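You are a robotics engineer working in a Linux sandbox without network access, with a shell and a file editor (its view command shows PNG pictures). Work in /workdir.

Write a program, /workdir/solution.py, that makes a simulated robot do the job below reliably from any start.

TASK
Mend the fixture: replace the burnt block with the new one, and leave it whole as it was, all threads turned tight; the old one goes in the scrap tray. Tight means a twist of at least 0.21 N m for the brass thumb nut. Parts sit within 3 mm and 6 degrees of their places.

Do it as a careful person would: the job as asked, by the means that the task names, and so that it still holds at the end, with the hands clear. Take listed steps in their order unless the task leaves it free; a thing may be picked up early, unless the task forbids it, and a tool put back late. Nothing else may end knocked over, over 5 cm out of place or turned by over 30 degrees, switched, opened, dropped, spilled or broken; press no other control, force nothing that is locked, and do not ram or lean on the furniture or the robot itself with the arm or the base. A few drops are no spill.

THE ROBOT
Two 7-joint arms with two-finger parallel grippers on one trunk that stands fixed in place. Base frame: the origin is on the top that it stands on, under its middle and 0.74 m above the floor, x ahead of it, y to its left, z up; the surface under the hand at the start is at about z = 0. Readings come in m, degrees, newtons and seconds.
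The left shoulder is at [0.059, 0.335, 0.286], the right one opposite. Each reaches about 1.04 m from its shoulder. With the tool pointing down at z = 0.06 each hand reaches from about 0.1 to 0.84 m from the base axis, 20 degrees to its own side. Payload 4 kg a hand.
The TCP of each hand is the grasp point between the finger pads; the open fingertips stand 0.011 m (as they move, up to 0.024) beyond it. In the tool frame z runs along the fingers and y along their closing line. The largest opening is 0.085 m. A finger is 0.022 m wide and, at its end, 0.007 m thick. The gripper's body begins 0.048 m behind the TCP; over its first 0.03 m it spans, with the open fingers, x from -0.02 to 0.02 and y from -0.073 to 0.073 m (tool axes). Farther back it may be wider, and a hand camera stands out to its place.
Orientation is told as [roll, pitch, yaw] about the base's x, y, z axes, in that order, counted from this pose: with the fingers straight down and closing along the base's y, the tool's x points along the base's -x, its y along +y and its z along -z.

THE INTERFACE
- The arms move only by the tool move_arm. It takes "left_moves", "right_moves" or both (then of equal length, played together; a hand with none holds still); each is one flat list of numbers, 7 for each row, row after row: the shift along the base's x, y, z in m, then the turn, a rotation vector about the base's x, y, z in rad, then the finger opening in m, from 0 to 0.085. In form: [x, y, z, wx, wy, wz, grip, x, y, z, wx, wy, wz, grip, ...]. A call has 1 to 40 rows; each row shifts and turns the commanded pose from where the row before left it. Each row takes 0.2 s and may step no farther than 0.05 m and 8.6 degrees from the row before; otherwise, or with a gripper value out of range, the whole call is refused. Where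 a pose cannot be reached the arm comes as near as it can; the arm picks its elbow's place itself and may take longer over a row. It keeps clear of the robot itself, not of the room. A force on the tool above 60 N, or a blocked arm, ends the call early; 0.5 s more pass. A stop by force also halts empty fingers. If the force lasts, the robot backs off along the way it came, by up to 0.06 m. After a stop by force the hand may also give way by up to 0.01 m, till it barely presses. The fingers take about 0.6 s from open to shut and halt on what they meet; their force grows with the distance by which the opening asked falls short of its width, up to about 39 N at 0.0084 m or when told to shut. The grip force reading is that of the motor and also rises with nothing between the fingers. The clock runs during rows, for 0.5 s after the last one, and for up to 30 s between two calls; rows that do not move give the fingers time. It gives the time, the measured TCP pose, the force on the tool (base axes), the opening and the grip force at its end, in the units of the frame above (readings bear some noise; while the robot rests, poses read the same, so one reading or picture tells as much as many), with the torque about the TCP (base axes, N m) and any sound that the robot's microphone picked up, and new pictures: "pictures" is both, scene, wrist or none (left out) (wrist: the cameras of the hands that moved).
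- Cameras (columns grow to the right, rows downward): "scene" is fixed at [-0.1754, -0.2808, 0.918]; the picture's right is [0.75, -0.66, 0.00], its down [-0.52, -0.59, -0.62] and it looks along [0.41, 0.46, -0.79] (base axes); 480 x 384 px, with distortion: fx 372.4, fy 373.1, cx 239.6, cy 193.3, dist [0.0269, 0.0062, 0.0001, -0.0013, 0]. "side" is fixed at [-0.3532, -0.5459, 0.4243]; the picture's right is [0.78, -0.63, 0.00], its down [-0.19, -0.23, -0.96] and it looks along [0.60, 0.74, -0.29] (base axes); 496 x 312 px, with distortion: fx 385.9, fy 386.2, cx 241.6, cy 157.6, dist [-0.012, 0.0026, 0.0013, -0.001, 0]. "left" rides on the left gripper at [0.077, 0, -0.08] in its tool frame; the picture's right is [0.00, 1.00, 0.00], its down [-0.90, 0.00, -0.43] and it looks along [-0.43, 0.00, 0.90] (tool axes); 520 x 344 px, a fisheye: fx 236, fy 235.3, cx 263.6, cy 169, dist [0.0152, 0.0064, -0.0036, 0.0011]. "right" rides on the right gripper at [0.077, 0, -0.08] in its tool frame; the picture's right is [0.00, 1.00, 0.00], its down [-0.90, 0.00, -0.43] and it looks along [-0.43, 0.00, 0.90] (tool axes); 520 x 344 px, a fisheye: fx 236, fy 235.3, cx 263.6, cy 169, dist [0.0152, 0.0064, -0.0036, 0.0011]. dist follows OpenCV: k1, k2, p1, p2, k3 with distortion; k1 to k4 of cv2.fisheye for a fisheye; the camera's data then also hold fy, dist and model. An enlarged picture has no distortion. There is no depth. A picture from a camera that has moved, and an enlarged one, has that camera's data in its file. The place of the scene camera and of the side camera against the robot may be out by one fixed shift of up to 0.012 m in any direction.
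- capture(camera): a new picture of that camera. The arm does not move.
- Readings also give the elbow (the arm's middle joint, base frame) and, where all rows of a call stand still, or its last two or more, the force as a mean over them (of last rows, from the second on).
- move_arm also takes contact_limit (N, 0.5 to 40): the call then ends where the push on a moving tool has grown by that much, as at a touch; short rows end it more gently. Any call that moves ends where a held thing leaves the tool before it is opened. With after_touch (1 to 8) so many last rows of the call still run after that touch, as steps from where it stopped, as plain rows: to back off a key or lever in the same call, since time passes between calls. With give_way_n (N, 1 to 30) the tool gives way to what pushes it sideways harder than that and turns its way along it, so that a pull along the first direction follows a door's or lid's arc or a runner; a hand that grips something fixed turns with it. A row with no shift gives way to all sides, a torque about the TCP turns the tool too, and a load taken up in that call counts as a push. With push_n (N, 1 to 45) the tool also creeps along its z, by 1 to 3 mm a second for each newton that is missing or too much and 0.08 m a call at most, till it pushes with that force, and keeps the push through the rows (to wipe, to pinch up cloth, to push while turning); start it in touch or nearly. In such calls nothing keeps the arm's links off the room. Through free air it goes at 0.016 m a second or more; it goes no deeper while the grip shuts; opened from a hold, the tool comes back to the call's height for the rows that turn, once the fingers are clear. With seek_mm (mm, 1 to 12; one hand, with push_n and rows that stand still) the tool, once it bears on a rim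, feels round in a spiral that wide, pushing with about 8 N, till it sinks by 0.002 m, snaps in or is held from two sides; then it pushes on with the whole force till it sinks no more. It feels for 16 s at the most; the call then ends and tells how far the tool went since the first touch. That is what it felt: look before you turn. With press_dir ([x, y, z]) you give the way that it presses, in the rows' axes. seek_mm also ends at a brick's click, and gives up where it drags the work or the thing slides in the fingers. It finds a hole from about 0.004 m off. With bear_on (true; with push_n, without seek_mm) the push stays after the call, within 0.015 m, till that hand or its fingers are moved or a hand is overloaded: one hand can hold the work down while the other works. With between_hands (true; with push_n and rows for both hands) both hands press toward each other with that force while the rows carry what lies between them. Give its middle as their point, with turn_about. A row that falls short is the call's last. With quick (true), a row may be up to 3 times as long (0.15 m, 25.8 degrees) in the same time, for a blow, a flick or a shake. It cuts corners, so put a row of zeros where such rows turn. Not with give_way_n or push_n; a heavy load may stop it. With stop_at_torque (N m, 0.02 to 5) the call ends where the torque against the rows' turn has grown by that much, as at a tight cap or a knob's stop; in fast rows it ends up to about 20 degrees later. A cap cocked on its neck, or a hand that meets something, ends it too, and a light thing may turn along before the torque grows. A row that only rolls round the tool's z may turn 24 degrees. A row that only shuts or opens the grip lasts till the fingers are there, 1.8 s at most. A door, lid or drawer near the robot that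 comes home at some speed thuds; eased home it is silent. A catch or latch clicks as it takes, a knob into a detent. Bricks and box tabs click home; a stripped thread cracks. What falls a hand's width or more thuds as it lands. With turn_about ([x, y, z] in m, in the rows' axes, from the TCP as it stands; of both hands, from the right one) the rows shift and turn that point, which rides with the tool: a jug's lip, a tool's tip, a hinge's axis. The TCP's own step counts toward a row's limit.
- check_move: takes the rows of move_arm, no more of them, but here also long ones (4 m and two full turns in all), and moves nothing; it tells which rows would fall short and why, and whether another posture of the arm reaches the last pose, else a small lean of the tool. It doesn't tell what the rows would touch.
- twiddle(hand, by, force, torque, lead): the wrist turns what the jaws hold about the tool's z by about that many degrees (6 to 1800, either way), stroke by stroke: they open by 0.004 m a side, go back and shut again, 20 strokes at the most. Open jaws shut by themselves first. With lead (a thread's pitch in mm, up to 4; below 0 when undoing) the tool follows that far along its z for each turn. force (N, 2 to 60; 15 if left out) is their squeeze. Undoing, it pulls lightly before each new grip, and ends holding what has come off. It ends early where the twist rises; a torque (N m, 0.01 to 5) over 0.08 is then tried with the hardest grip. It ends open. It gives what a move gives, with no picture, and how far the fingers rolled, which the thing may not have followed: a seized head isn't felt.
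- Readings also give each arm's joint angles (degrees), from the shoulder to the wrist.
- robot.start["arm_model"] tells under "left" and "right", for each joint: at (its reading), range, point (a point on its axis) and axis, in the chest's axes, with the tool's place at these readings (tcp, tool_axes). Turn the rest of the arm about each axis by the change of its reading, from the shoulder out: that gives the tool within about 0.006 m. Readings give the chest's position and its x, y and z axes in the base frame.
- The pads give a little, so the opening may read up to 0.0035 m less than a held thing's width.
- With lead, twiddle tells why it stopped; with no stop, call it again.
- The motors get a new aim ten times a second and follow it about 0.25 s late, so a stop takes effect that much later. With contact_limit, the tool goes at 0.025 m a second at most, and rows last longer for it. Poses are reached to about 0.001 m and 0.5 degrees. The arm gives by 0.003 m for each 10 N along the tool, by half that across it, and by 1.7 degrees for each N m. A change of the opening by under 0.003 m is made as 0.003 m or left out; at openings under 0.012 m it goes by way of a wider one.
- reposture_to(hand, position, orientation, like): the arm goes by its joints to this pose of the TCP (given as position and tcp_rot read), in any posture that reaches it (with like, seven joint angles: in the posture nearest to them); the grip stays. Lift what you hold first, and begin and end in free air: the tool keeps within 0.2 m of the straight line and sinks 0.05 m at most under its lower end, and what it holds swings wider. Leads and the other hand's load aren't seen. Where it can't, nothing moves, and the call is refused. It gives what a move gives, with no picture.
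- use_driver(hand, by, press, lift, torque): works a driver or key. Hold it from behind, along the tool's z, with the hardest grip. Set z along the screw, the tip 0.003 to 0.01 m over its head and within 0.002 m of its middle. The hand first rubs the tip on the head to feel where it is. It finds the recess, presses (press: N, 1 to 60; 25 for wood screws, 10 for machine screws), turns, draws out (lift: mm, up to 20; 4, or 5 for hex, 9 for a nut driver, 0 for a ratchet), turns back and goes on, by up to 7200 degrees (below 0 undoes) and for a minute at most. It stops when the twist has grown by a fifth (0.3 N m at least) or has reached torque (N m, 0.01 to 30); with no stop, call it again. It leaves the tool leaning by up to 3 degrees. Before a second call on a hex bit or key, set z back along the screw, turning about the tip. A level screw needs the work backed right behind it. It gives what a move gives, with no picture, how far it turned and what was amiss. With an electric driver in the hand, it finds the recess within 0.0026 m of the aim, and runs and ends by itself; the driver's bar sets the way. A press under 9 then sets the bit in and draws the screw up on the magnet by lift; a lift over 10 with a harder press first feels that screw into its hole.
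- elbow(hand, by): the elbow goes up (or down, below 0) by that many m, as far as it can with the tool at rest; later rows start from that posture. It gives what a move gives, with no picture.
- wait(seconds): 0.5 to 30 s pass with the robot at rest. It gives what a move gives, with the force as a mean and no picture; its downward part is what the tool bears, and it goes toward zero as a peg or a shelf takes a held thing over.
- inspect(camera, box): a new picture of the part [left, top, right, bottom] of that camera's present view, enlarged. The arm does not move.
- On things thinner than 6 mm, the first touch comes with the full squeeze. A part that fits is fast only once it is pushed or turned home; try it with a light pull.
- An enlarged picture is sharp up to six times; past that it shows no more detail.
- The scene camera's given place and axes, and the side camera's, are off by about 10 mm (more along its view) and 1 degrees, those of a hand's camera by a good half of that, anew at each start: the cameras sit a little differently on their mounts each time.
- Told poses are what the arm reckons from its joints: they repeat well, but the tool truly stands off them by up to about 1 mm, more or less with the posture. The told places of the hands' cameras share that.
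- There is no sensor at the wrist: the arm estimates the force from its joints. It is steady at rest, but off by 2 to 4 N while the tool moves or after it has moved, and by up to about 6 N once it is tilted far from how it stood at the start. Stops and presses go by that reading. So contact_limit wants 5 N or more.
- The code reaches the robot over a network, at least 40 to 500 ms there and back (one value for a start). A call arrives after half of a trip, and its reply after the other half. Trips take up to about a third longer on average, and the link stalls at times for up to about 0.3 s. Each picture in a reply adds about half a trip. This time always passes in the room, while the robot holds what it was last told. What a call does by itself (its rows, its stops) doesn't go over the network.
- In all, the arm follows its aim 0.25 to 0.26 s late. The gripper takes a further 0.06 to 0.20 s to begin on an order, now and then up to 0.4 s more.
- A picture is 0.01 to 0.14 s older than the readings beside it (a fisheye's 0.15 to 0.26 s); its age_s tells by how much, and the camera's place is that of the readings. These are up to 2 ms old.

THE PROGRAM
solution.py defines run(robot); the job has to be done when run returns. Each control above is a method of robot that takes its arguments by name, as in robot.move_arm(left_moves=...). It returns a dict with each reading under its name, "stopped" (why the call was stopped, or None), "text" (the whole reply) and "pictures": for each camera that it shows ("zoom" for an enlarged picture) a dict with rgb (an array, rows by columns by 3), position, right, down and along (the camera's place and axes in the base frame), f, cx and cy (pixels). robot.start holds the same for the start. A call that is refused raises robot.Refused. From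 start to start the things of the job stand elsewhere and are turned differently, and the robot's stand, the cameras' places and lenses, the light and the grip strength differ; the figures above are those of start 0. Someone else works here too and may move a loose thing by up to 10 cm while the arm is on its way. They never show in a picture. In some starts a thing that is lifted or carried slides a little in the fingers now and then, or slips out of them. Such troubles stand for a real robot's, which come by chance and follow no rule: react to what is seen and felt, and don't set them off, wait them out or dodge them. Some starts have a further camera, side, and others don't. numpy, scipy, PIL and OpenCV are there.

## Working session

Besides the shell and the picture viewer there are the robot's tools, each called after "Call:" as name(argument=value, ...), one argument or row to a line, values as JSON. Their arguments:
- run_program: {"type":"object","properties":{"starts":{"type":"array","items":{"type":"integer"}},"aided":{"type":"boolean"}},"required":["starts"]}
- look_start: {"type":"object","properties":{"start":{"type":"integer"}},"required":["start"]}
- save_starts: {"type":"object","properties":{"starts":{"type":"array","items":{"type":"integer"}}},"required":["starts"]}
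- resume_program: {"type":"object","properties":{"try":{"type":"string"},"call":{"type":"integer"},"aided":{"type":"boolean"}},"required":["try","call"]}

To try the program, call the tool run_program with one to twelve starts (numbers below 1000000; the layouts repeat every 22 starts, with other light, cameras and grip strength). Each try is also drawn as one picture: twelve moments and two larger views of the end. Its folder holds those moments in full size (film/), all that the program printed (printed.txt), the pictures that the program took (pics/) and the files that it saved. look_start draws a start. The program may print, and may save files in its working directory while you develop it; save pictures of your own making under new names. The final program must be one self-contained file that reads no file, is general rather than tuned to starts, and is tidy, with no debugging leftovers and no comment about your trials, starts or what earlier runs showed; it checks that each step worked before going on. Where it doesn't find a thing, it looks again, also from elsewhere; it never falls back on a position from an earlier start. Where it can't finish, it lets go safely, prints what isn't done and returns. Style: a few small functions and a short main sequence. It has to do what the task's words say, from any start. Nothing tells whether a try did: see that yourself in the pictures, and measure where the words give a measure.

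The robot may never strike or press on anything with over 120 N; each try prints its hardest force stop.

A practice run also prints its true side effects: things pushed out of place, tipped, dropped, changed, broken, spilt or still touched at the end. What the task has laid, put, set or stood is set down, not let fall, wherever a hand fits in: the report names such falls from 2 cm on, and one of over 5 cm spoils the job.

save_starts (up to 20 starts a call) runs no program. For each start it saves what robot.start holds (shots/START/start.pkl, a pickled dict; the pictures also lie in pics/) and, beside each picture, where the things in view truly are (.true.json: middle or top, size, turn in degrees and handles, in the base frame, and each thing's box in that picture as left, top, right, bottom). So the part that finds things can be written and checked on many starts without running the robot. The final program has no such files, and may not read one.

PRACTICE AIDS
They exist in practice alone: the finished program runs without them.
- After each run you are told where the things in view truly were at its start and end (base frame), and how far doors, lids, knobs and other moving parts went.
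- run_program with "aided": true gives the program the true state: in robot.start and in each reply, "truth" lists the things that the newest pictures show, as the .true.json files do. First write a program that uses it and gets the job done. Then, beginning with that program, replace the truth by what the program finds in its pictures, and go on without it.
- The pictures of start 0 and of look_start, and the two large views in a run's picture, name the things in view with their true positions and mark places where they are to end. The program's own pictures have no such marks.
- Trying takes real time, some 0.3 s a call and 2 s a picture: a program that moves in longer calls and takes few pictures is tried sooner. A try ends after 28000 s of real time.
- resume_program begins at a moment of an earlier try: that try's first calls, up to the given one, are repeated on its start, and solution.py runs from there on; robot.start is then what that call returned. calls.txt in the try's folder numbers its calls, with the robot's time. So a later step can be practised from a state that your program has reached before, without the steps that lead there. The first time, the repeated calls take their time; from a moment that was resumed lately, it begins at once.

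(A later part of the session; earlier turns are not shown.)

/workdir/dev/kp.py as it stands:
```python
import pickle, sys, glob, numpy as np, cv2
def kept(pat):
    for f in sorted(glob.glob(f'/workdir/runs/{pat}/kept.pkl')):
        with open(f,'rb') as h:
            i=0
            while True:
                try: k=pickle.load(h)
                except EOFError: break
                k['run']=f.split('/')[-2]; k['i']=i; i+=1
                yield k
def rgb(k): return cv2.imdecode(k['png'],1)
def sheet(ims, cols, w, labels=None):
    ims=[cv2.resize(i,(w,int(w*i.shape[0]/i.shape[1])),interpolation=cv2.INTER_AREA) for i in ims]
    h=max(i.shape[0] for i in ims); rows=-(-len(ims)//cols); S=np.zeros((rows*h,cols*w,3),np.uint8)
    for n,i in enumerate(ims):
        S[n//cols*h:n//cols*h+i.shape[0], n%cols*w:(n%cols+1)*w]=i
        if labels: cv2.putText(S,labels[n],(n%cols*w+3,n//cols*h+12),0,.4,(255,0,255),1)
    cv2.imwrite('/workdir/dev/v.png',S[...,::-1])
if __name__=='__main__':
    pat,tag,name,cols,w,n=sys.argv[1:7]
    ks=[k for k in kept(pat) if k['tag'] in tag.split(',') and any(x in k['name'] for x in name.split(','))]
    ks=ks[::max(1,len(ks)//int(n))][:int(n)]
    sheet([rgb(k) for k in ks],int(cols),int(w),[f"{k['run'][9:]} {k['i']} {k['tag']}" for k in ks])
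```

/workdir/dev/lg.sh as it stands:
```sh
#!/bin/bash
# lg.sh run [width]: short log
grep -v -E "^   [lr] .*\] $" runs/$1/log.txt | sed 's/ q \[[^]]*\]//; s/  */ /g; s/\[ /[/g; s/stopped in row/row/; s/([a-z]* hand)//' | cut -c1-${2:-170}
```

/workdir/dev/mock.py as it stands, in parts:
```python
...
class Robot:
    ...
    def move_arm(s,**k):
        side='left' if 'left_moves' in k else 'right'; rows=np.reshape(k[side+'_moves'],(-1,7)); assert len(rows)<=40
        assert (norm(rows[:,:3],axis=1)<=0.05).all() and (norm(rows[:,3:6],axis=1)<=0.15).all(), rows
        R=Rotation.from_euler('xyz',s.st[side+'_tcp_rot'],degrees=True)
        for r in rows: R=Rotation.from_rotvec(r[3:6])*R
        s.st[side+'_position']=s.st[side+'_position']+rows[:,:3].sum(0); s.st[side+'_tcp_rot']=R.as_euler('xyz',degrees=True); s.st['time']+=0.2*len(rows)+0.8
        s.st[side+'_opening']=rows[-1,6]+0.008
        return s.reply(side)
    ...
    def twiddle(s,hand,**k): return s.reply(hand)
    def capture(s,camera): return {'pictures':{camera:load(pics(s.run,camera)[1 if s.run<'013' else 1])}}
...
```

```bash
cd /workdir; grep -n "== tighten" runs/020_start2/log.txt; awk '/== tighten/{f=1} f' runs/020_start2/log.txt | sed 's/ q \[[^]]*\]//; s/  */ /g; s/\[ /[/g' | cut -c1-330 | head -70
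```

```text
378:== tighten thumb nut 746.8
439:== tighten thumb nut 1063.7
== tighten thumb nut 746.8
 l 344 750.0 [165.5 497.1 248.6] [-0.3 0. -122.5] F [2.3 0.5 1.7] T -0.14 o 52.1 0.1 
fit locate 1 fixture base [151 571 71] lean 0 e [-0.1 0.2 0. ] yaw -0.2 tilt 0 by [0. -0.4 0. ] seen 0.87
 l 346 751.3 [165.7 497.2 184.3] [-0.2 0. -122.3] F [1.7 1. 2.6] T 0.04 o 52.1 0.0 
 l 347 752.9 [164.6 497.4 158.9] [-0.2 0. -122.3] F [1.8 0.3 2.7] T -0.21 o 52.1 0.1 
 l 348 753.9 [165. 497.5 159.2] [-0.2 0.1 -122.4] F [1.8 0.3 2.5] T -0.21 o 52.1 0.0 
 l 349 754.9 [166. 497.1 158.9] [-0.2 0.1 -122.3] F [1.5 0.2 2.5] T -0.06 o 52.1 0.0 
 l 350 758.8 [166.4 497.1 158.2] [0.3 0. 15.3] F [0.7 -0.5 0.9] T 0.03 o 39.9 0.1 
 l 351 760.2 [166.3 497.7 158.3] [0.1 -0.1 15.3] F [-2.2 1.9 0.9] T -0.05 o 26.2 17.3 
 l 352 767.6 [165.4 498.1 157.2] [0.2 -0.2 100.1] F [-1.9 4. 1.7] T -0.04 o 25.8 18.0 
 l 353 769.2 [165.4 498.2 157.2] [0.1 -0.2 99.9] F [2.2 -0.3 1.4] T -0.1 o 40.3 0.1 
 l 354 776.6 [165.9 497.5 157.7] [0.1 -0.2 15.5] F [0.8 -0.1 2. ] T -0.12 o 40.3 0.1 
 l 355 777.5 [166.2 497.7 157.8] [0.2 -0.3 15.4] F [2.4 1.9 1.7] T -0.06 o 27.0 20.8 
 l 356 784.9 [165.3 498.1 156.6] [0.1 -0.4 100.1] F [-4.7 4.1 2.2] T -0.11 o 25.8 18.6 
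 l 357 786.3 [165.3 498.2 156.6] [0.1 -0.4 99.9] F [0.3 0.2 1.9] T -0.06 o 40.3 0.1 
 l 358 793.7 [166.2 497.4 156.2] [0. -0.3 15.3] F [1.4 -0.6 1.4] T -0.01 o 40.3 0.1 
 l 359 794.9 [166.2 497.7 157.4] [0.1 -0.2 15.3] F [-2.3 0.9 4.6] T -0.06 o 27.0 21.2 
 l 360 802.2 [165.5 498.5 156.2] [0.2 -0.4 100. ] F [-2.2 3.9 1.8] T -0.06 o 25.8 18.6 
 l 361 803.8 [165.5 498.5 156.2] [0.2 -0.3 99.8] F [1.8 -1.2 1.8] T -0.17 o 40.3 0.1 
 l 362 811.2 [166.1 497.6 155.4] [0.2 -0.1 15.3] F [1.4 -0.1 1.6] T -0.16 o 40.3 0.1 
 l 363 812.2 [166.2 497.7 155.4] [0.2 -0.1 15.3] F [-0.7 3. 1.6] T -0.15 o 27.0 21.3 
 l 364 819.5 [165.4 498.3 154.2] [0.2 -0.3 100.2] F [-4.6 3.9 2.1] T -0.01 o 25.8 19.1 
 l 365 821.1 [165.4 498.4 154.2] [0.2 -0.3 100. ] F [1. -0.6 2. ] T -0.1 o 39.9 0.1 
 l 366 828.5 [166.7 496.8 154.5] [-0.1 -0.1 15.5] F [1. -1.2 1.9] T -0.16 o 39.9 0.0 
 l 367 829.5 [166.5 497.9 154.6] [0. -0.2 15.4] F [2.5 1.1 2.2] T -0.18 o 27.0 21.2 
 l 368 836.9 [165.5 497.9 153.5] [0. -0.2 100.4] F [-0.4 3.4 2.1] T 0.05 o 25.8 19.0 
 l 369 837.8 [166.2 497.1 153.5] [0. -0.2 100.3] F [2.2 0.6 2.1] T -0.14 o 40.3 0.0 
 l 370 845.3 [166.2 497. 153.9] [0. -0.2 15.3] F [0.1 -0.9 2.4] T -0.21 o 40.3 0.1 
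 l 371 846.3 [166.1 497.6 153.9] [0.1 -0.2 15.3] F [-2.8 1.6 2.6] T -0.15 o 27.0 21.4 
 l 372 853.8 [165.4 498.3 152.8] [0.2 -0.3 99.9] F [-4.8 4.5 2. ] T -0.19 o 25.8 18.8 
 l 373 855.2 [165.4 498.4 152.8] [0.1 -0.3 99.7] F [0.2 1.2 1.7] T -0.01 o 40.3 0.0 
 l 374 859.1 [166.6 497.1 153.1] [0.1 -0.2 -122. ] F [1. 0.5 1.9] T 0.11 o 40.3 0.0 
 l 375 867.3 [165.3 497.6 152.5] [-0.1 -0.1 117.8] F [2.2 0.7 2.2] T -0.02 o 38.8 0.0 !twiddle fingers rolled: 120.0 strokes: 2
 l 376 870.9 [165.7 497.2 152.3] [0.2 0.1 -122.3] F [2.1 -0.1 1.4] T 0.08 o 38.8 0.1 
 l 377 879.0 [165.5 497.3 152. ] [0. -0.1 117.5] F [0.1 0.4 3.3] T 0.03 o 41.0 0.0 !twiddle fingers rolled: 120.0 strokes: 2
 l 378 882.6 [165.6 497.3 152.2] [0.1 -0.1 -122.3] F [-0.3 -0.1 2.8] T 0.06 o 41.0 0.1 
 l 379 891.0 [165.6 497.2 151.8] [0.1 0. 117.6] F [1. -0.1 1.3] T -0.05 o 41.4 0.0 !twiddle fingers rolled: 120.0 strokes: 2
 l 380 894.6 [165.5 497.2 152.1] [-0.3 0. -122. ] F [1.4 -1. 1.7] T -0.1 o 41.4 0.0 
 l 381 902.7 [165.5 497.2 151.7] [-0.1 -0.1 117.8] F [1. 0.6 2.9] T -0.03 o 39.1 0.1 !twiddle fingers rolled: 120.0 strokes: 2
 l 382 906.3 [165.6 497.7 151.4] [0.4 0.1 -122.1] F [1.4 -0.8 1.8] T -0.08 o 39.1 0.1 
 l 383 920.5 [165.7 497.5 150.5] [0.1 0.3 151.8] F [0.3 0.2 2.3] T -0.19 o 41.0 0.1 !twiddle the twist at the wrist rose to the torque asked for fingers rolled: 67.0 strokes: 3
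 l 384 923.3 [165.7 497.4 150.2] [0. 0.1 -122.3] F [0.5 0. 2.4] T -0.18 o 41.0 0.0 
 l 385 934.7 [165.7 497.8 149.5] [0. 0.2 -124.5] F [0.4 0.1 2.1] T 0.06 o 41.4 0.1 !twiddle the twist at the wrist rose to the torque asked for fingers rolled: 1.0 strokes: 2
 l 386 935.5 [165.8 497.8 149.5] [0. 0.2 -122.1] F [0.6 0.1 2.2] T -0.08 o 41.4 0.0 
 l 387 948.6 [165.4 497.3 149.4] [0. 0.3 -149.3] F [0.3 0.2 3.9] T -0.08 o 41.4 0.1 !twiddle the twist at the wrist rose to the torque asked for fingers rolled: 23.0 strokes: 2
 l 388 950.0 [165.3 497.4 149.1] [0. 0. -122.2] F [0.8 -0.2 2.4] T -0.07 o 42.2 0.0 
 l 389 963.2 [165. 497.3 149. ] [-0.1 0.1 -152.9] F [1.8 -0.3 1.6] T -0.03 o 42.2 0.0 !twiddle the twist at the wrist rose to the torque asked for fingers rolled: 22.0 strokes: 2
 l 390 964.6 [165.6 496.7 149. ] [0. 0.1 -121.9] F [1.8 -0.2 0.9] T 0.12 o 42.2 0.0 
 l 391 978.1 [165.4 497.2 148.8] [0. 0.1 -156.5] F [0.2 -0.2 1.7] T -0.03 o 40.7 0.1 !twiddle the twist at the wrist rose to the torque asked for fingers rolled: 29.0 strokes: 2
 l 392 979.7 [165.3 497.3 148.6] [0.1 0.1 -122.3] F [1.1 -1. 2.1] T -0.12 o 40.7 0.1 
 l 393 1001.3 [165.4 497.1 148.9] [0.1 -0.1 172. ] F [0.6 0. 1.2] T 0.01 o 40.7 0.1 !twiddle the twist at the wrist rose to the torque asked for fingers rolled: 64.0 strokes: 4
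 l 394 1003.5 [165.4 497.1 148.7] [0. -0.1 -121.8] F [0.9 -1.1 2.8] T -0.03 o 40.7 0.0 
 l 395 1014.8 [165.4 497.6 148.4] [0. -0.1 -123.5] F [0.6 -0.6 2.5] T -0.07 o 41.4 0.2 !twiddle the twist at the wrist rose to the torque asked for fingers rolled: 2.0 strokes: 2
 l 396 1015.6 [165.4 497.6 148.4] [0. -0.1 -122.5] F [0.9 -0.3 2.7] T -0.09 o 41.4 0.1 
 l 397 1028.4 [165.4 497.3 148.8] [0. 0. -142.8] F [0.4 0.3 4.1] T -0.12 o 42.2 0.1 !twiddle the twist at the wrist rose to the torque asked for fingers rolled: 16.0 strokes: 2
 l 398 1029.6 [165.3 497.4 148.7] [0.1 0. -122.2] F [0.9 0.1 2.7] T -0.01 o 42.2 0.0 
 l 399 1047.2 [166.1 496.2 149.7] [0.1 0.1 116.9] F [1.5 -0.5 2.7] T -0.1 o 42.2 0.0 !twiddle fingers rolled: 120.0 strokes: 3
 l 400 1050.8 [165. 496.9 150.2] [0.1 -0.1 -122.4] F [0.6 0.6 2.5] T -0.1 o 42.2 0.1 
 l 401 1061.6 [164.8 497.5 149.5] [0. -0.2 -123. ] F [0.3 0.9 2.1] T -0.07 o 41.0 0.0 !twiddle the twist at the wrist rose to the torque asked for fingers rolled: 1.0 strokes: 2
 l 402 1062.4 [166.1 497.1 149.5] [0. -0.2 -122.5] F [0.2 0.8 2.4] T 0.04 o 41.0 0.0 
 l 403 1063.7 [165.1 497. 240.1] [0. -0.1 -122.5] F [1. 0.8 0.8] T -0.13 o 52.4 0.0 
== tighten thumb nut 1063.7
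 l 404 1066.4 [136. 644.5 249. ] [0.2 -0.1 -103.8] F [0.3 0.3 2.5] T 0.03 o 52.4 0.0 
fit locate 1 fixture base [151 570 71] lean 0 e [0.2 1.1 0. ] yaw 0.1 tilt 0 by [-0.3 -0.9 0. ] seen 0.88
 l 406 1067.7 [135.9 643.5 183.5] [0.2 -0.1 -103.9] F [0.9 -0.5 2.6] T -0.01 o 52.4 0.1 
 l 407 1068.7 [137. 642.6 183.6] [0. 0.2 -103.6] F [0.5 -0.5 2.4] T -0.06 o 52.4 0.0 
 l 408 1069.7 [136.9 644.2 184.6] [-0.1 0.2 -103.6] F [0.8 -1. 2.3] T -0.1 o 52.4 0.1 
 l 409 1071.3 [136. 643.4 158.8] [-0.1 0.1 -103.6] F [0.6 -0.4 2.9] T -0.07 o 52.4 0.1 
 l 410 1072.2 [136.1 643.3 158.6] [-0.1 0.2 -103.6] F [0.7 -0.4 2.7] T -0.08 o 52.4 0.0 
 l 411 1073.2 [137.1 643.3 158.4] [0. -0.3 -103.6] F [0.4 -0.1 2.3] T 0.1 o 52.4 0.0 
```

```bash
cd /workdir; dev/lg.sh 020_start4 | tail -32 | head -22; echo; dev/lg.sh 020_start10 | tail -62
```

```text
== bring nest plate 534.9
plan 980 left from [0.2 0.58 0.1 0. 0. -2.18] to [0.08 0.72 0.02 0. 0. -1.83]
fit locate 1 fixture base [202 577 71] lean 0 e [-0.6 -0.3 0. ] yaw 0.1 tilt 0 by [-0.2 -0.1 0. ] seen 0.92
fit put 1 nest plate [80 720 39] lean 0 e [-0.8 -0.6 -0.3] yaw 0.2 tilt 1 by [0. 0. -0.] seen 0.96
== bring burnt block 557.5
plan 40 left from [0.21 0.59 0.09 0. -0.52 -2.18] to [0.22 0.29 0.04 -0. -0.52 2.12]
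fit locate 1 fixture base [201 577 71] lean 0 e [-0.3 -0.1 0. ] yaw 0.1 tilt 0 by [-0.2 -0.2 0. ] seen 0.68
TROUBLE there is no clear way | burnt block [201 578 87] lean 0 e [-0.2 -0.5 -0.1] yaw 0.3 tilt 0
== bring burnt block 568.3
plan 1280 left from [0.21 0.59 0.18 -0. -0.52 -2.19] to [0.31 0.18 0.03 0. -0.52 1.05]
TROUBLE there is no clear way | burnt block [202 577 157] lean 0 e [-0.6 -0.1 -0.1] yaw 0.3 tilt 0
== bring burnt block 570.0
plan 1280 left from [0.21 0.59 0.22 -0. -0.52 -2.19] to [0.32 0.18 0.03 -0. -0.52 1.31]
TROUBLE there is no clear way | burnt block [202 577 200] lean 0 e [-0.6 0.1 -0.6] yaw 0.3 tilt 0
== bring burnt block 571.4
plan 1280 left from [0.21 0.59 0.22 -0. -0.52 -2.19] to [0.31 0.18 0.03 0. -0.52 1.05]
TROUBLE there is no clear way | burnt block [201 577 200] lean 0 e [-0.4 0.4 -0.1] yaw 0.3 tilt 0
== bring burnt block 572.9
plan 1280 left from [0.21 0.59 0.22 -0. -0.52 -2.19] to [0.32 0.18 0.03 -0. -0.52 1.31]
TROUBLE there is no clear way | burnt block [201 577 200] lean 0 e [-0.4 0.4 -0.1] yaw 0.3 tilt 0
== bring burnt block 574.4
plan 1280 left from [0.21 0.59 0.22 -0. -0.52 -2.19] to [0.31 0.18 0.03 0. -0.52 1.05]

fit locate 1 fixture base [203 -86 71] lean 0 e [-0.6 0.1 0. ] yaw -0.8 tilt 0 by [0.1 -0.4 0. ] seen 0.07
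TROUBLE the fixture base is not where it was | fixture base [202 -86 71] lean 0 e [-0.5 -0.2 0. ] yaw -0.4 tilt 0
== bring nest plate 633.3
plan 124 left from [0.2 -0.09 0.22 0. 0. 1.88] to [0.22 -0.3 0.02 0. 0. 2.62]
fit put 1 nest plate [215 -300 40] lean 0 e [0.4 0.2 -0.2] yaw 0.1 tilt 0 by [0. 0. -0.2] seen 0.62
== bring nest plate 646.5
== find fixture base 646.5
search fixture base [200 -80 71] lean 0 e [2. -6. 0.] yaw -1.9 tilt 0 0.64
fit find 3 fixture base [203 -86 71] lean 0 e [-0.9 -0.3 0. ] yaw -0.3 tilt 0 by [2.9 -5.7 0. ] seen 0.69
search fixture base [200 -83 71] lean 0 e [2. -3.5 0. ] yaw -1.9 tilt 0 0.68
fit find 3 fixture base [203 -86 71] lean 0 e [-0.6 0.1 0. ] yaw -0.3 tilt 0 by [2.6 -3.6 0. ] seen 0.96
FOUND fixture base [203 -86 71] lean 0 e [-0.6 0.1 0. ] yaw -0.3 tilt 0
plan 2 left from [0.22 -0.3 0.02 0. 0. 2.62] to [0.2 -0.09 0.1 0. 0. 1.87]
fit locate 1 nest plate [215 -300 6] lean 0 e [-0.2 -0. 0. ] yaw 0.3 tilt 0 by [0.2 0. 0. ] seen 1.0
fit locate 1 nest plate [215 -300 6] lean 0 e [-0.3 -0.1 0. ] yaw 0.3 tilt 0 by [0.1 0.1 0. ] seen 1.0
fit locate 1 fixture base [203 -86 71] lean 0 e [-0.7 0.3 0. ] yaw -0.7 tilt 0 by [0.1 -0.3 0. ] seen 0.09
TROUBLE the fixture base is not where it was | fixture base [203 -86 71] lean 0 e [-0.6 0.1 0. ] yaw -0.3 tilt 0
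== bring nest plate 697.5
plan 120 left from [0.2 -0.09 0.22 -0. 0. 1.88] to [0.22 -0.3 0.02 0. 0. 2.62]
fit put 1 nest plate [215 -300 41] lean 0 e [-0.7 0.1 -0.6] yaw -0.3 tilt 0 by [0. 0. 0.3] seen 0.78
== bring nest plate 709.4
== find fixture base 709.4
search fixture base [200 -80 71] lean 0 e [2. -6. 0.] yaw -1.9 tilt 0 0.65
fit find 3 fixture base [203 -86 71] lean 0 e [-0.8 -0.2 0. ] yaw -0.4 tilt 0 by [2.8 -5.8 0. ] seen 0.74
search fixture base [202 -80 71] lean 0 e [-0.5 -6. 0. ] yaw -1.9 tilt 0 0.66
fit find 3 fixture base [203 -86 71] lean 0 e [-0.6 -0.1 0. ] yaw -0.3 tilt 0 by [0.1 -5.9 0. ] seen 0.97
FOUND fixture base [203 -86 71] lean 0 e [-0.6 -0.1 0. ] yaw -0.3 tilt 0
plan 2 left from [0.22 -0.3 0.02 0. 0. 2.62] to [0.2 -0.09 0.1 0. 0. 1.87]
fit locate 1 nest plate [214 -299 6] lean 0 e [0.2 -0.6 0. ] yaw -0.3 tilt 0 by [-1.2 0.6 0. ] seen 1.0
fit locate 1 nest plate [214 -300 6] lean 0 e [0. -0.4 0. ] yaw -0.2 tilt 0 by [0.2 -0.2 0. ] seen 1.0
fit locate 1 fixture base [203 -86 71] lean 0 e [-0.6 -0.2 0. ] yaw -0.7 tilt 0 by [-0. 0.1 0. ] seen 0.08
TROUBLE the fixture base is not where it was | fixture base [203 -86 71] lean 0 e [-0.6 -0.1 0. ] yaw -0.3 tilt 0
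== bring nest plate 755.9
plan 120 left from [0.2 -0.09 0.22 0. -0. 1.87] to [0.22 -0.3 0.02 0. 0. 2.62]
fit put 1 nest plate [215 -299 40] lean 0 e [0.2 -0.5 -0.3] yaw 0.1 tilt 0 by [0. 0. 0.4] seen 0.98
== bring nest plate 766.5
== find fixture base 766.5
search fixture base [200 -80 71] lean 0 e [2. -6. 0.] yaw -1.9 tilt 0 0.61
fit find 3 fixture base [203 -86 71] lean 0 e [-0.8 -0.2 0. ] yaw -0.4 tilt 0 by [2.8 -5.8 0. ] seen 0.72
search fixture base [202 -80 71] lean 0 e [-0.5 -6. 0. ] yaw -1.9 tilt 0 0.68
fit find 3 fixture base [203 -86 71] lean 0 e [-0.7 0. 0. ] yaw -0.3 tilt 0 by [0.2 -6. 0. ] seen 0.9
FOUND fixture base [203 -86 71] lean 0 e [-0.7 0. 0. ] yaw -0.3 tilt 0
plan 2 left from [0.22 -0.3 0.02 0. 0. 2.62] to [0.2 -0.09 0.1 0. 0. 1.87]
fit locate 1 nest plate [215 -300 6] lean 0 e [0.2 0.1 0. ] yaw -0.2 tilt 0 by [-0.2 -0.1 0. ] seen 1.0
fit locate 1 nest plate [215 -300 6] lean 0 e [0.1 0. 0. ] yaw -0.1 tilt 0 by [0.1 0.1 0. ] seen 1.0
fit locate 1 fixture base [203 -86 71] lean 0 e [-0.7 0.1 0. ] yaw -0.6 tilt 0 by [0. -0. 0.] seen 0.07
TROUBLE the fixture base is not where it was | fixture base [203 -86 71] lean 0 e [-0.7 0. 0. ] yaw -0.3 tilt 0
== bring nest plate 815.3
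plan 120 left from [0.2 -0.09 0.22 0. 0. 1.87] to [0.22 -0.3 0.02 0. 0. 2.62]
fit put 1 nest plate [215 -299 41] lean 0 e [0.2 0.3 -0.6] yaw 0.4 tilt 0 by [0. 0. 0.6] seen 0.92
== bring nest plate 827.0
== find fixture base 827.0
search fixture base [200 -83 71] lean 0 e [2. -3.5 0. ] yaw -1.9 tilt 0 0.67
fit find 3 fixture base [203 -86 71] lean 0 e [-0.9 -0. -0. ] yaw -0.3 tilt 0 by [2.9 -3.5 0. ] seen 0.69
search fixture base [200 -80 71] lean 0 e [2. -6. 0.] yaw -1.9 tilt 0 0.67
fit find 3 fixture base [203 -86 71] lean 0 e [-0.5 -0.1 0. ] yaw -0.3 tilt 0 by [2.5 -5.9 0. ] seen 0.95
FOUND fixture base [203 -86 71] lean 0 e [-0.5 -0.1 0. ] yaw -0.3 tilt 0
plan 2 left from [0.22 -0.3 0.02 0. 0. 2.62] to [0.2 -0.09 0.1 0. 0. 1.87]
fit locate 1 nest plate [215 -300 6] lean 0 e [-0.3 0.4 0. ] yaw -0.3 tilt 0 by [0.3 -0.4 0. ] seen 1.0
fit locate 1 nest plate [215 -300 6] lean 0 e [-0.4 0. 0. ] yaw -0.3 tilt 0 by [0.1 0.4 0. ] seen 1.0
fit locate 1 fixture base [203 -86 71] lean 0 e [-0.6 0.1 0. ] yaw -0.6 tilt 0 by [0.1 -0.2 0. ] seen 0.07
TROUBLE the fixture base is not where it was | fixture base [203 -86 71] lean 0 e [-0.5 -0.1 0. ] yaw -0.3 tilt 0
```

```bash
cd /workdir; grep -n "== bring" runs/020_start10/log.txt | head -20; awk '/== bring burnt/{f=1} f' runs/020_start10/log.txt | sed 's/ q \[[^]]*\]//; s/  */ /g; s/\[ /[/g' | cut -c1-230 | head -90
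```

```text
67:== bring thumb nut 231.7
121:== bring thumb nut 412.6
130:== bring press bar 428.9
147:== bring spacer 454.9
166:== bring spacer 486.0
184:== bring nest plate 513.0
203:== bring burnt block 544.1
219:== bring new block 567.6
240:== bring nest plate 614.0
256:== bring nest plate 633.3
266:== bring nest plate 646.5
296:== bring nest plate 697.5
305:== bring nest plate 709.4
331:== bring nest plate 755.9
339:== bring nest plate 766.5
367:== bring nest plate 815.3
376:== bring nest plate 827.0
== bring burnt block 544.1
plan 40 left from [0.2 -0.08 0.09 0. 0.26 1.87] to [-0. 0.14 0.04 0. 0.26 -3.11]
 l 187 547.7 [200.6 -80. 176.6] [-0.2 15.2 107.3] F [1. -0.6 -1.4] T 0.07 o 63.9 0.0 
fit locate 1 fixture base [202 -86 71] lean 0 e [-0.4 0. 0. ] yaw -0.4 tilt 0 by [0. -0.4 0. ] seen 0.99
 l 189 549.5 [200.7 -79.9 108.1] [-0.1 15.1 107.4] F [-0.1 0.6 -0.7] T 0.08 o 63.9 0.1 
 l 190 551.1 [200.8 -80.2 86.8] [-0.1 15. 107.3] F [0.2 -0.5 -0.4] T 0.03 o 63.9 0.1 
 l 191 552.3 [200.9 -80.3 87. ] [-0.1 15.1 107.3] F [0.2 -0.5 -0.5] T -0.02 o 63.9 0.1 
 l 192 553.6 [200.9 -80.3 87. ] [-0.1 15.1 107.3] F [-0.1 -0.4 -0.5] T 0.02 o 40.0 36.4 
 l 193 555.1 [200.3 -80.2 107.4] [-0.1 15.1 107.3] F [0.7 -0.7 -4.3] T -0.23 o 40.0 37.1 
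 l 194 560.9 [-2.8 140.1 117.9] [-0.3 14.9 -178.5] F [0.8 -0.8 -3. ] T -0.08 o 40.0 37.2 
fit locate 1 scrap tray [-2 160 15] lean 0 e [17.3 0.4 0. ] yaw -0.0 tilt 0 by [-4.8 4.6 0. ] seen 0.32
fit put 1 burnt block [3 140 98] lean 0 e [-0.3 -0.4 -0.1] yaw -0.6 tilt 0 by [0. 0. 0.1] seen 0.7
 l 197 563.0 [-3.1 139.6 50.9] [-0.3 14.9 -178.5] F [1.4 -0.4 -3.3] T 0.02 o 40.0 36.6 
 l 198 564.8 [-3.3 139.9 39.1] [-0.2 15. -178.5] F [1.3 -0.9 -0.7] T -0.08 o 40.0 36.8 
 l 199 566.1 [-3.3 140. 39. ] [-0.2 15. -178.2] F [1.3 -0.5 -1.4] T -0.06 o 64.5 0.2 
 l 200 567.6 [-3.4 139.9 128.4] [-0.2 15. -178.2] F [0. 1.1 -2.4] T -0.14 o 64.5 0.2 
== bring new block 567.6
plan 2 left from [0. -0.14 0.03 0. 0. 2.9 ] to [0.2 -0.09 0.08 0. 0. 1.87]
 l 201 573.9 [2.2 -137.5 137.9] [-0.4 0.2 166.5] F [0.1 0.7 -0.9] T -0.09 o 64.5 0.1 
fit locate 1 new block [12 -137 15] lean 0 e [-24.4 4.6 0. ] yaw -0.4 tilt 0 by [9.9 0.9 0. ] seen 0.42
 l 203 575.8 [12.5 -136.5 53.6] [-0.3 0. 168.4] F [1.6 0.6 -0.8] T -0.07 o 64.5 0.1 
fit locate 1 new block [-1 -134 15] lean 0 e [-11. 1.9 0. ] yaw -0.2 tilt 0 by [-13.4 2.8 0. ] seen 0.48
 l 205 578.4 [-1. -134.2 31.5] [-0.3 0. 168.4] F [1.6 -0.1 0.2] T -0.03 o 64.5 0.0 
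 l 206 579.6 [-1. -134. 31.5] [-0.3 0. 168.4] F [1.5 -0.4 0.4] T -0.04 o 64.5 0.1 
 l 207 581.0 [-1.1 -134.2 31.8] [-0.3 0. 168.4] F [1.2 -0.8 0.7] T 0.0 o 40.0 35.4 
 l 208 582.2 [-0.3 -134. 44.1] [-0.3 0.1 168.4] F [1.1 0.4 -4.2] T -0.25 o 40.0 36.0 
 l 209 585.7 [202.2 -85.8 111.6] [-0.3 0.1 107.6] F [0. -0.1 -1.6] T -0.2 o 40.0 36.1 
fit locate 1 fixture base [202 -86 71] lean 0 e [-0.5 -0.2 0. ] yaw -0.4 tilt 0 by [0.1 0.3 0. ] seen 0.72
fit put 1 new block [202 -86 103] lean 0 e [-3.3 10.8 -7.9] yaw 0.4 tilt 0 by [0. 0. 8.1] seen 0.2
 l 212 587.6 [202.4 -86.2 103.3] [-0.3 0.1 107.6] F [0.4 0.6 -1.2] T -0.15 o 40.0 35.6 
 l 213 588.8 [202. -86.3 104. ] [-0.1 -0.2 107.1] F [0.3 0.5 -1.1] T -0.13 o 40.0 35.6 
 l 214 590.0 [202.6 -85.6 104.6] [-0.2 0. 107.5] F [0.9 -0.6 -2.4] T -0.08 o 40.0 35.8 
 l 215 592.2 [202.9 -86.2 91.3] [-0.5 -0.5 107.6] F [0.6 0. -1.8] T 0.03 o 40.0 36.1 stopped in row 8 (left hand): CONTACT
 l 216 609.6 [204.8 -90.5 89.7] [-0.3 -1.1 106.3] F [0.7 2.5 4.2] T 0.0 o 40.0 44.8 !seek the left tool went since the first touch: [0.0016, -0.004, -0.0004]
 l 217 610.9 [204.6 -91.8 86.7] [-0.3 0.1 107.2] F [1.1 0.6 10.4] T -0.16 o 40.0 44.9 
 l 218 612.5 [204.6 -91.6 86.5] [-0.3 0. 107.2] F [0.3 0.4 -0.9] T -0.06 o 63.9 0.1 
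 l 219 614.0 [203.5 -90.9 171.2] [-0.2 0.8 107.7] F [0.5 0.5 -2.6] T -0.02 o 63.9 0.0 
== bring nest plate 614.0
plan 2 left from [0.22 -0.3 0.02 0. 0. 2.62] to [0.2 -0.09 0.1 0. 0. 1.87]
 l 220 617.7 [214. -300.3 115.8] [-0.2 0.6 150.2] F [0.2 0.2 -1.3] T -0.03 o 76.0 0.0 
fit locate 1 nest plate [215 -301 6] lean 0 e [-0.1 -0.4 0. ] yaw -0.3 tilt 0 by [0.1 -0.6 0. ] seen 1.0
 l 222 619.6 [214.3 -300.2 30.7] [-0.2 0.6 150.2] F [0.4 1. -0.1] T 0.03 o 76.0 0.0 
 l 223 620.8 [215.1 -301. 33.2] [-0.2 0.1 150.2] F [0. 1. -0.6] T 0.1 o 76.0 0.0 
 l 224 621.9 [214.7 -301.1 34.8] [0.1 0.1 150.5] F [0.6 0.9 -1.1] T -0.01 o 76.0 0.1 
fit locate 1 nest plate [215 -300 6] lean 0 e [-0.2 -0.5 0. ] yaw -0.3 tilt 0 by [0.1 0.1 0. ] seen 1.0
 l 226 623.5 [215.3 -300.3 21.6] [0.1 0. 150.5] F [0.1 -0.2 -0.1] T 0.06 o 76.0 0.0 
 l 227 624.7 [215.2 -300.1 22.1] [0.1 0.1 150.5] F [0.1 -0.3 -0.3] T 0.02 o 76.0 0.0 
 l 228 626.6 [215.1 -300. 22.1] [0.2 0.1 150.5] F [0.1 1.3 -1.3] T 0.11 o 52.1 44.1 
 l 229 627.8 [214.9 -300.1 33.6] [0.1 0.1 150.5] F [0.4 -0.1 -3.5] T -0.12 o 52.1 44.3 
 l 230 631.7 [202.2 -85.2 193.9] [0.1 0. 107.5] F [0.5 -1.2 -2.9] T -0.06 o 52.1 44.9 
fit locate 1 fixture base [203 -86 71] lean 0 e [-0.6 0.1 0. ] yaw -0.8 tilt 0 by [0.1 -0.4 0. ] seen 0.07
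TROUBLE the fixture base is not where it was | fixture base [202 -86 71] lean 0 e [-0.5 -0.2 0. ] yaw -0.4 tilt 0
 l 232 633.3 [202.7 -85.5 220. ] [0.1 0.1 107.6] F [-1. 0.3 -2.7] T -0.05 o 52.1 44.7 
== bring nest plate 633.3
plan 124 left from [0.2 -0.09 0.22 0. 0. 1.88] to [0.22 -0.3 0.02 0. 0. 2.62]
 l 233 637.8 [214.6 -300.1 56.8] [0.3 0.1 149.9] F [1.6 -0.2 -1. ] T -0.04 o 52.1 44.2 
fit put 1 nest plate [215 -300 40] lean 0 e [0.4 0.2 -0.2] yaw 0.1 tilt 0 by [0. 0. -0.2] seen 0.62
 l 235 639.4 [214.9 -299.6 34. ] [0.2 0.1 149.8] F [-0.3 1.1 -2.8] T -0.07 o 52.1 44.0 
 l 236 640.5 [215. -299.5 33.8] [0.2 0. 149.8] F [-0.3 1.1 -2.8] T -0.07 o 52.1 44.1 
 l 237 641.6 [214.9 -299.6 34.5] [-0.3 0.1 150.3] F [-0.6 0.7 -2.6] T -0.01 o 52.1 43.9 
 l 238 643.6 [215.1 -300.1 22.5] [0. 0. 149.9] F [0.5 -0.2 -1.7] T -0.03 o 52.1 44.0 
 l 239 644.9 [215.1 -300.1 22.5] [0. 0.1 149.9] F [1. -0.6 -1.7] T 0.02 o 76.0 0.0 
 l 240 646.5 [215.3 -300.4 112.2] [0.1 0.1 149.9] F [0.7 1.2 -1.3] T 0.03 o 76.0 0.1 
== bring nest plate 646.5
== find fixture base 646.5
 l 241 649.8 [202.5 -85.8 199.9] [0.2 -0.1 -147.8] F [0.8 -0.9 -0.4] T 0.06 o 84.9 0.2 
 l 243 654.8 [203.2 -86.1 199.9] [-0.2 0.1 97.5] F [1.2 0.1 -0.4] T -0.08 o 84.9 0.2 
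 l 245 659.7 [283.2 -85.8 200.2] [-0.2 0. -10.4] F [-0.9 -0.5 -1.1] T 0.02 o 84.9 0.0 
search fixture base [200 -80 71] lean 0 e [2. -6. 0.] yaw -1.9 tilt 0 0.64
fit find 3 fixture base [203 -86 71] lean 0 e [-0.9 -0.3 0. ] yaw -0.3 tilt 0 by [2.9 -5.7 0. ] seen 0.69
 l 247 663.8 [233.5 -85.7 199.9] [0. -0.1 17.4] F [1.2 0.2 -0.6] T 0.0 o 84.9 0.2 
 l 249 668.8 [181.9 -64.4 200.1] [0.2 0.1 126. ] F [1.1 0.3 -1.8] T -0.07 o 84.9 0.0 
 l 251 673.7 [182.3 -107. 200. ] [0.1 -0.1 -119.3] F [0.7 0.4 0. ] T 0.0 o 84.9 0.1 
search fixture base [200 -83 71] lean 0 e [2. -3.5 0. ] yaw -1.9 tilt 0 0.68
fit find 3 fixture base [203 -86 71] lean 0 e [-0.6 0.1 0. ] yaw -0.3 tilt 0 by [2.6 -3.6 0. ] seen 0.96
FOUND fixture base [203 -86 71] lean 0 e [-0.6 0.1 0. ] yaw -0.3 tilt 0
plan 2 left from [0.22 -0.3 0.02 0. 0. 2.62] to [0.2 -0.09 0.1 0. 0. 1.87]
 l 253 679.8 [215.6 -300.6 118.8] [-0.2 0. 150. ] F [0.1 0.7 -1.7] T -0.1 o 76.0 0.1 
fit locate 1 nest plate [215 -300 6] lean 0 e [-0.2 -0. 0. ] yaw 0.3 tilt 0 by [0.2 0. 0. ] seen 1.0
 l 255 681.7 [215. -300.1 34.3] [-0.2 0. 150.1] F [0.8 0.5 -1.6] T 0.1 o 76.0 0.0 
 l 256 682.8 [215.9 -300.5 34.5] [-0.2 0. 149.6] F [-0.7 0.2 -0.4] T 0.08 o 76.0 0.1 
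 l 257 684.0 [215.2 -299.9 34.5] [0.4 0. 149.6] F [0. 0.1 -0.5] T 0.0 o 76.0 0.1 
fit locate 1 nest plate [215 -300 6] lean 0 e [-0.3 -0.1 0. ] yaw 0.3 tilt 0 by [0.1 0.1 0. ] seen 1.0
 l 259 685.6 [215.2 -299.6 22.7] [0.4 0. 149.6] F [-0.2 -0.4 -0.2] T -0.17 o 76.0 0.0 
 l 260 686.7 [215.2 -299.5 22.6] [0.3 0. 149.6] F [-0.2 -0.6 0. ] T -0.16 o 76.0 0.0 
 l 261 688.0 [215.2 -299.4 22.5] [0.3 0. 149.6] F [-0.3 -0.5 0. ] T -0.15 o 76.0 0.0 
 l 262 689.2 [215.9 -300.2 22.4] [-0.2 0. 149.6] F [-0.7 -0.3 -0.8] T -0.16 o 76.0 0.1 
 l 263 690.5 [215.9 -300.2 22.6] [-0.1 0. 149.6] F [-0.1 -0.1 1.1] T -0.3 o 52.1 36.1 
 l 264 691.8 [215. -299.8 34.1] [-0.2 0. 149.6] F [0.3 0. -3.3] T -0.11 o 52.1 36.2 
 l 265 695.8 [202.6 -86.2 195.1] [0. -0.3 107.5] F [0.5 -0.1 -2.7] T -0.02 o 52.1 36.3 
```

```bash
cd /workdir; python3 - <<'E'
import sys; sys.path.insert(0,'dev')
from kp import *
ks=[k for k in kept('020_start10')]
for k in ks[36:70]: print(k['i'],k['tag'],k['name'],k['zoom'],end=' | ')
E
```

```text
36 find fixture base True | 37 find fixture base True | 38 find fixture base True | 39 locate nest plate True | 40 locate nest plate True | 41 locate fixture base True | 42 put nest plate True | 43 find fixture base False | 44 find fixture base False | 45 find fixture base False | 46 find fixture base True | 47 find fixture base True | 48 find fixture base True | 49 locate nest plate True | 50 locate nest plate True | 51 locate fixture base True | 52 put nest plate True | 53 find fixture base False | 54 find fixture base False | 55 find fixture base False | 56 find fixture base True | 57 find fixture base True | 58 find fixture base True | 59 locate nest plate True | 60 locate nest plate True | 61 locate fixture base True | 
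```

```bash
cd /workdir; cat dev/e8.py | head -60; sed -n '372,378p' runs/020_start2/calls.txt | cut -c1-250; ls runs/020_start2 runs/020_start2/film; python3 - <<'E'
import sys; sys.path.insert(0,'dev')
from kp import *
ks=[k for k in kept('020_start2')]
print(ks[-1]['truth']['brass thumb nut'])
E
```

```text
import re
def run(robot):
    arms = [Arm(robot, s) for s in ('left', 'right')]
    for a in arms: a.draw_in()
    for a in arms: a.park()
    log('parked', arms[1].reply['right_elbow'])
    a = arms[0]; a.reposture(a.facing(-1.2, 0.3, 0.27))
    first = True
    def probe(name, centre, direction, z, yaw, gap=0.064, pitch=0.0, far=0.21):
        nonlocal first
        d = np.array([np.cos(direction), np.sin(direction)]); rs = np.arange(far, 0.055, -0.005)
        ps = [a.pose_for(shift(*(centre + r * d), z, pitch=pitch, yaw=yaw)) for r in rs]
        if abs(a.posture(frame(ps[8]))[0][6]) > 3.0: return '--'
        a.gap = gap; top = ps[0].copy(); top[2] = 0.27; top[3:5] = 0
        via = top.copy(); via[:2] = (0.22, top[1] / 2)
        n = len(a.rows([via, top, ps[0]], 0.6, 2.5)) // 7
        rows = a.rows([via, top, *ps], 0.6, 2.5)[:280]
        t = robot.check_move(left_moves=rows)['text']
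        if first: log(t[:500]); first = False
        m = re.findall(r'rows? (\d+)', t) if 'fall short' in t else []
        if not m: return 'ok'
        k = int(m[0]) - n
        why = 'o' if 'other arm' in t else 'b' if 'body' in t or 'trunk' in t else '?'
        if why == '?' : log(t[:200])
        return f'{rs[max(k, 0)] * 1000:.0f}{why}' + ('!' if k < 0 else '')
    yaws = np.radians([0, 30, 60, 90, 120, 150, 180, 240, 300])
    print('yaw: camera toward -x at 0, -y at 90')
    for z, gap in ((0.03, 0.064), (0.03, 0.03), (0.11, 0.064), (0.2, 0.064)):
        print('foot from +y', z, gap, *[probe('f', FEET[1], np.pi / 2, z, y, gap) for y in yaws])
    print('foot from 45', *[probe('f', FEET[1], np.pi / 4, 0.03, y) for y in yaws])
    for p in (0.26, -0.26): print('foot pitch', p, *[probe('f', FEET[1], np.pi / 2, 0.03, y, pitch=p) for y in yaws])
    for z in (0.03, 0.11, 0.2): print('mast from +x', z, *[probe('m', np.zeros(2), 0, z, y) for y in yaws])
    for z in (0.03, 0.12): print('mast from -y', z, *[probe('m', np.zeros(2), -np.pi / 2, z, y, far=0.17) for y in yaws])
    print('mast from -45', *[probe('m', np.zeros(2), -np.pi / 4, 0.03, y) for y in yaws])
372 853.8 s move_arm
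373 855.2 s move_arm
374 859.1 s move_arm
375 867.3 s twiddle
376 870.9 s move_arm
377 879.0 s twiddle
378 882.6 s move_arm
runs/020_start2:
calls.txt
film
film.png
kept.pkl
log.txt
pics
printed.txt
solution.py

runs/020_start2/film:
00_0s.png
01_47s.png
02_90s.png
03_137s.png
04_199s.png
05_301s.png
06_474s.png
07_656s.png
08_867s.png
09_1030s.png
10_1208s.png
11_1388s.png
[{'name': 'brass thumb nut', 'centre': [0.137, 0.645, 0.14], 'size': [0.028, 0.028, 0.016], 'yaw': -169.0, 'tilt': 0, 'foot_top_z': [0.132, 0.148]}, {'name': 'brass thumb nut', 'centre': [0.165, 0.498, 0.133], 'size': [0.028, 0.028, 0.016], 'yaw': 139.0, 'tilt': 0, 'foot_top_z': [0.125, 0.141]}]
```

```bash
cd /workdir; awk '/== bring thumb/{n++} n>=3' runs/020_start14/log.txt | sed 's/ q \[[^]]*\]//; s/  */ /g; s/\[ /[/g' | cut -c1-200 | grep -v "^ [lr] .*[0-9] $" | head -40; python3 dev/kp.py 020_start14 find nut 3 400 6
```

```text
== bring thumb nut 667.7
plan 16 left from [0.31 -0.17 0.03 0. 0. 1.57] to [0.27 -0.01 0.16 0. 0. 1.81]
fit locate 1 thumb nut [306 -163 8] lean 0 e [-0.3 -0.3 0. ] tilt 0 by [1.3 2.3 0. ] seen 0.92
fit locate 1 thumb nut [306 -163 8] lean 0 e [-0. -0.2 0. ] tilt 0 by [-0.2 -0.1 0. ] seen 0.96
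 l 299 680.7 [275.3 -38.7 187.5] [-0.1 0.2 101.7] F [-1. -0.7 -0.1] T -0.02 o 19.2 0.1 stopped in row 10 (left hand): the held thing left the tool
TROUBLE the arm was stopped on its way | thumb nut [275 -39 169] lean 0 e [-15.3 -24.2 -155.7] tilt 90
== bring thumb nut 682.6
== find thumb nut 682.6
search thumb nut [260 -65 8] lean 0 e [0. 2. 5.] tilt 90 0.54
search thumb nut [260 -65 8] lean 180 e [0. 2. 5.] tilt 90 0.56
search thumb nut [260 -68 14] lean 90 e [0.5 4.7 -1. ] tilt 90 0.8
fit find 3 thumb nut [260 -68 14] lean 90 e [-0.1 4.7 -1. ] tilt 90 by [0.2 0. 0. ] seen 0.34
fit find 3 thumb nut [269 -14 140] lean 0 e [-9.3 -49.2 -127. ] tilt 90 by [0. 0. 0.] seen 0.0
search thumb nut [260 -65 8] lean 0 e [0. 2. 5.] tilt 90 0.57
search thumb nut [260 -65 8] lean 180 e [0. 2. 5.] tilt 90 0.59
search thumb nut [260 -68 14] lean 90 e [0.5 4.7 -1. ] tilt 90 0.82
fit find 3 thumb nut [259 -68 8] lean 0 e [0.6 4.7 5. ] tilt 90 by [-0.6 -2.7 0. ] seen 0.35
fit find 3 thumb nut [259 -66 8] lean 180 e [1.2 3.4 5. ] tilt 90 by [-1.2 -1.4 0. ] seen 0.24
fit find 3 thumb nut [259 -69 14] lean 90 e [0.7 5.8 -1. ] tilt 90 by [-0.4 -1.1 0. ] seen 0.52
fit find 3 thumb nut [269 -14 140] lean 0 e [-9.3 -49.2 -127. ] tilt 90 by [0. 0. 0.] seen 0.0
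FOUND thumb nut [259 -69 14] lean 90 e [0.7 5.8 -1. ] tilt 90
plan 16 none
plan 128 none
plan 416 none
TROUBLE there is no way to move the thumb nut | thumb nut [259 -69 14] lean 90 e [0.7 5.8 -1. ] tilt 90
== bring thumb nut 712.1
== find thumb nut 712.1
search thumb nut [260 -65 8] lean 0 e [0. 2. 5.] tilt 90 0.57
search thumb nut [260 -65 8] lean 180 e [0. 2. 5.] tilt 90 0.58
search thumb nut [260 -68 14] lean 90 e [0.5 4.7 -1. ] tilt 90 0.82
fit find 3 thumb nut [260 -68 14] lean 90 e [-0.2 4.6 -1. ] tilt 90 by [0.7 0. 0. ] seen 0.31
fit find 3 thumb nut [272 -4 140] lean 0 e [-12.4 -59. -127. ] tilt 90 by [3.1 9.8 0. ] seen 0.0
search thumb nut [260 -65 8] lean 0 e [0. 2. 5.] tilt 90 0.6
search thumb nut [260 -65 8] lean 180 e [0. 2. 5.] tilt 90 0.59
search thumb nut [260 -68 14] lean 90 e [0.5 4.7 -1. ] tilt 90 0.86
fit find 3 thumb nut [259 -68 8] lean 0 e [0.8 4.7 5. ] tilt 90 by [-0.8 -2.7 0. ] seen 0.31
fit find 3 thumb nut [258 -66 8] lean 180 e [1.7 2.8 5. ] tilt 90 by [-1.7 -0.8 0. ] seen 0.24
fit find 3 thumb nut [259 -69 14] lean 90 e [1.1 5.9 -1. ] tilt 90 by [-0.7 -1.2 0. ] seen 0.72
fit find 3 thumb nut [269 -14 140] lean 0 e [-9.3 -49.2 -127. ] tilt 90 by [0. 0. 0.] seen 0.0
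FOUND thumb nut [259 -69 14] lean 90 e [1.1 5.9 -1. ] tilt 90
```

View /workdir/dev/v.png

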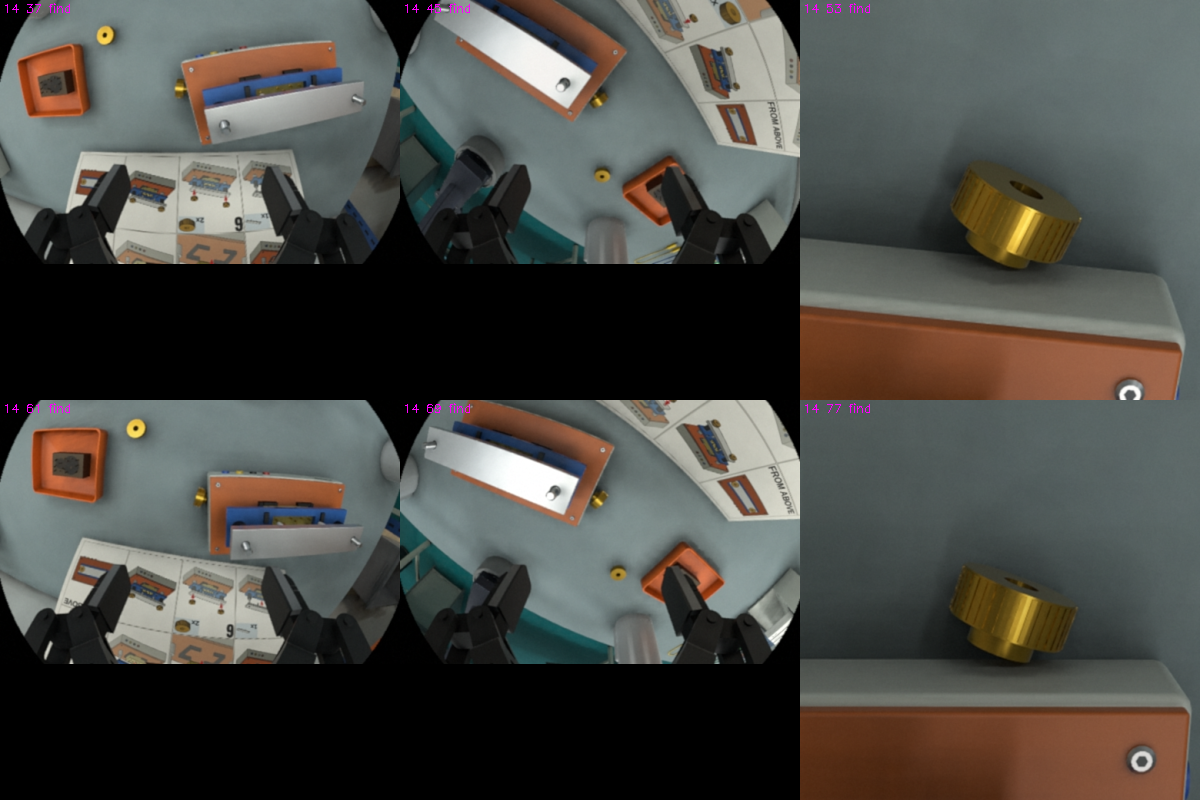

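```bash
cd /workdir; cat > solution.py <<'E'
import numpy as np
f=open('log.txt','w')
def log(*a): print(*a,file=f,flush=True)
def run(robot):
    def nut():
        r=robot.capture(camera='left'); t=[t for t in r['truth'] if 'thumb' in t['name']]
        t=min(t,key=lambda t:abs(t['centre'][1]-0.497)); return t['yaw'],t['centre'][2]
    def show(tag,r): log(tag,r['time'],r['left_position'],r['left_tcp_rot'],'T',r['left_wrist_torque'],'F',r['left_force'],'o',r['left_opening'],r['left_gripper_force'],nut(),r['stopped'],[l for l in r['text'].split('\n') if not l.startswith(('left_','right_','chest','time','stop'))])
    def test(sign,n):
        r=robot.move_arm(left_moves=[0,0,0,0,0,0,0.0]); r=robot.wait(seconds=1); show('grip',r)
        for i in range(n):
            r=robot.move_arm(left_moves=[0,0,0,0,0,sign*np.radians(2),0.0]+[0.0]*7*4); show('step',r)
        r=robot.move_arm(left_moves=[0,0,0,0,0,0,0.04]); r=robot.wait(seconds=1); show('open',r)
        r=robot.move_arm(left_moves=[0,0,0,0,0,-sign*np.radians(2*n),0.04] if n<=4 else [0,0,0,0,0,-sign*np.radians(2),0.04]*n); show('back',r)
    log(nut())
    test(-1,4)
    r=robot.twiddle(hand='left',by=900,lead=1.25,torque=0.3); show('tw',r)
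    test(-1,12)
    r=robot.twiddle(hand='left',by=90,lead=1.25,torque=0.3); show('tw',r)
    r=robot.twiddle(hand='left',by=90,lead=1.25,torque=0.3); show('tw',r)
    test(1,10)
E
```

```text
(no output)
```

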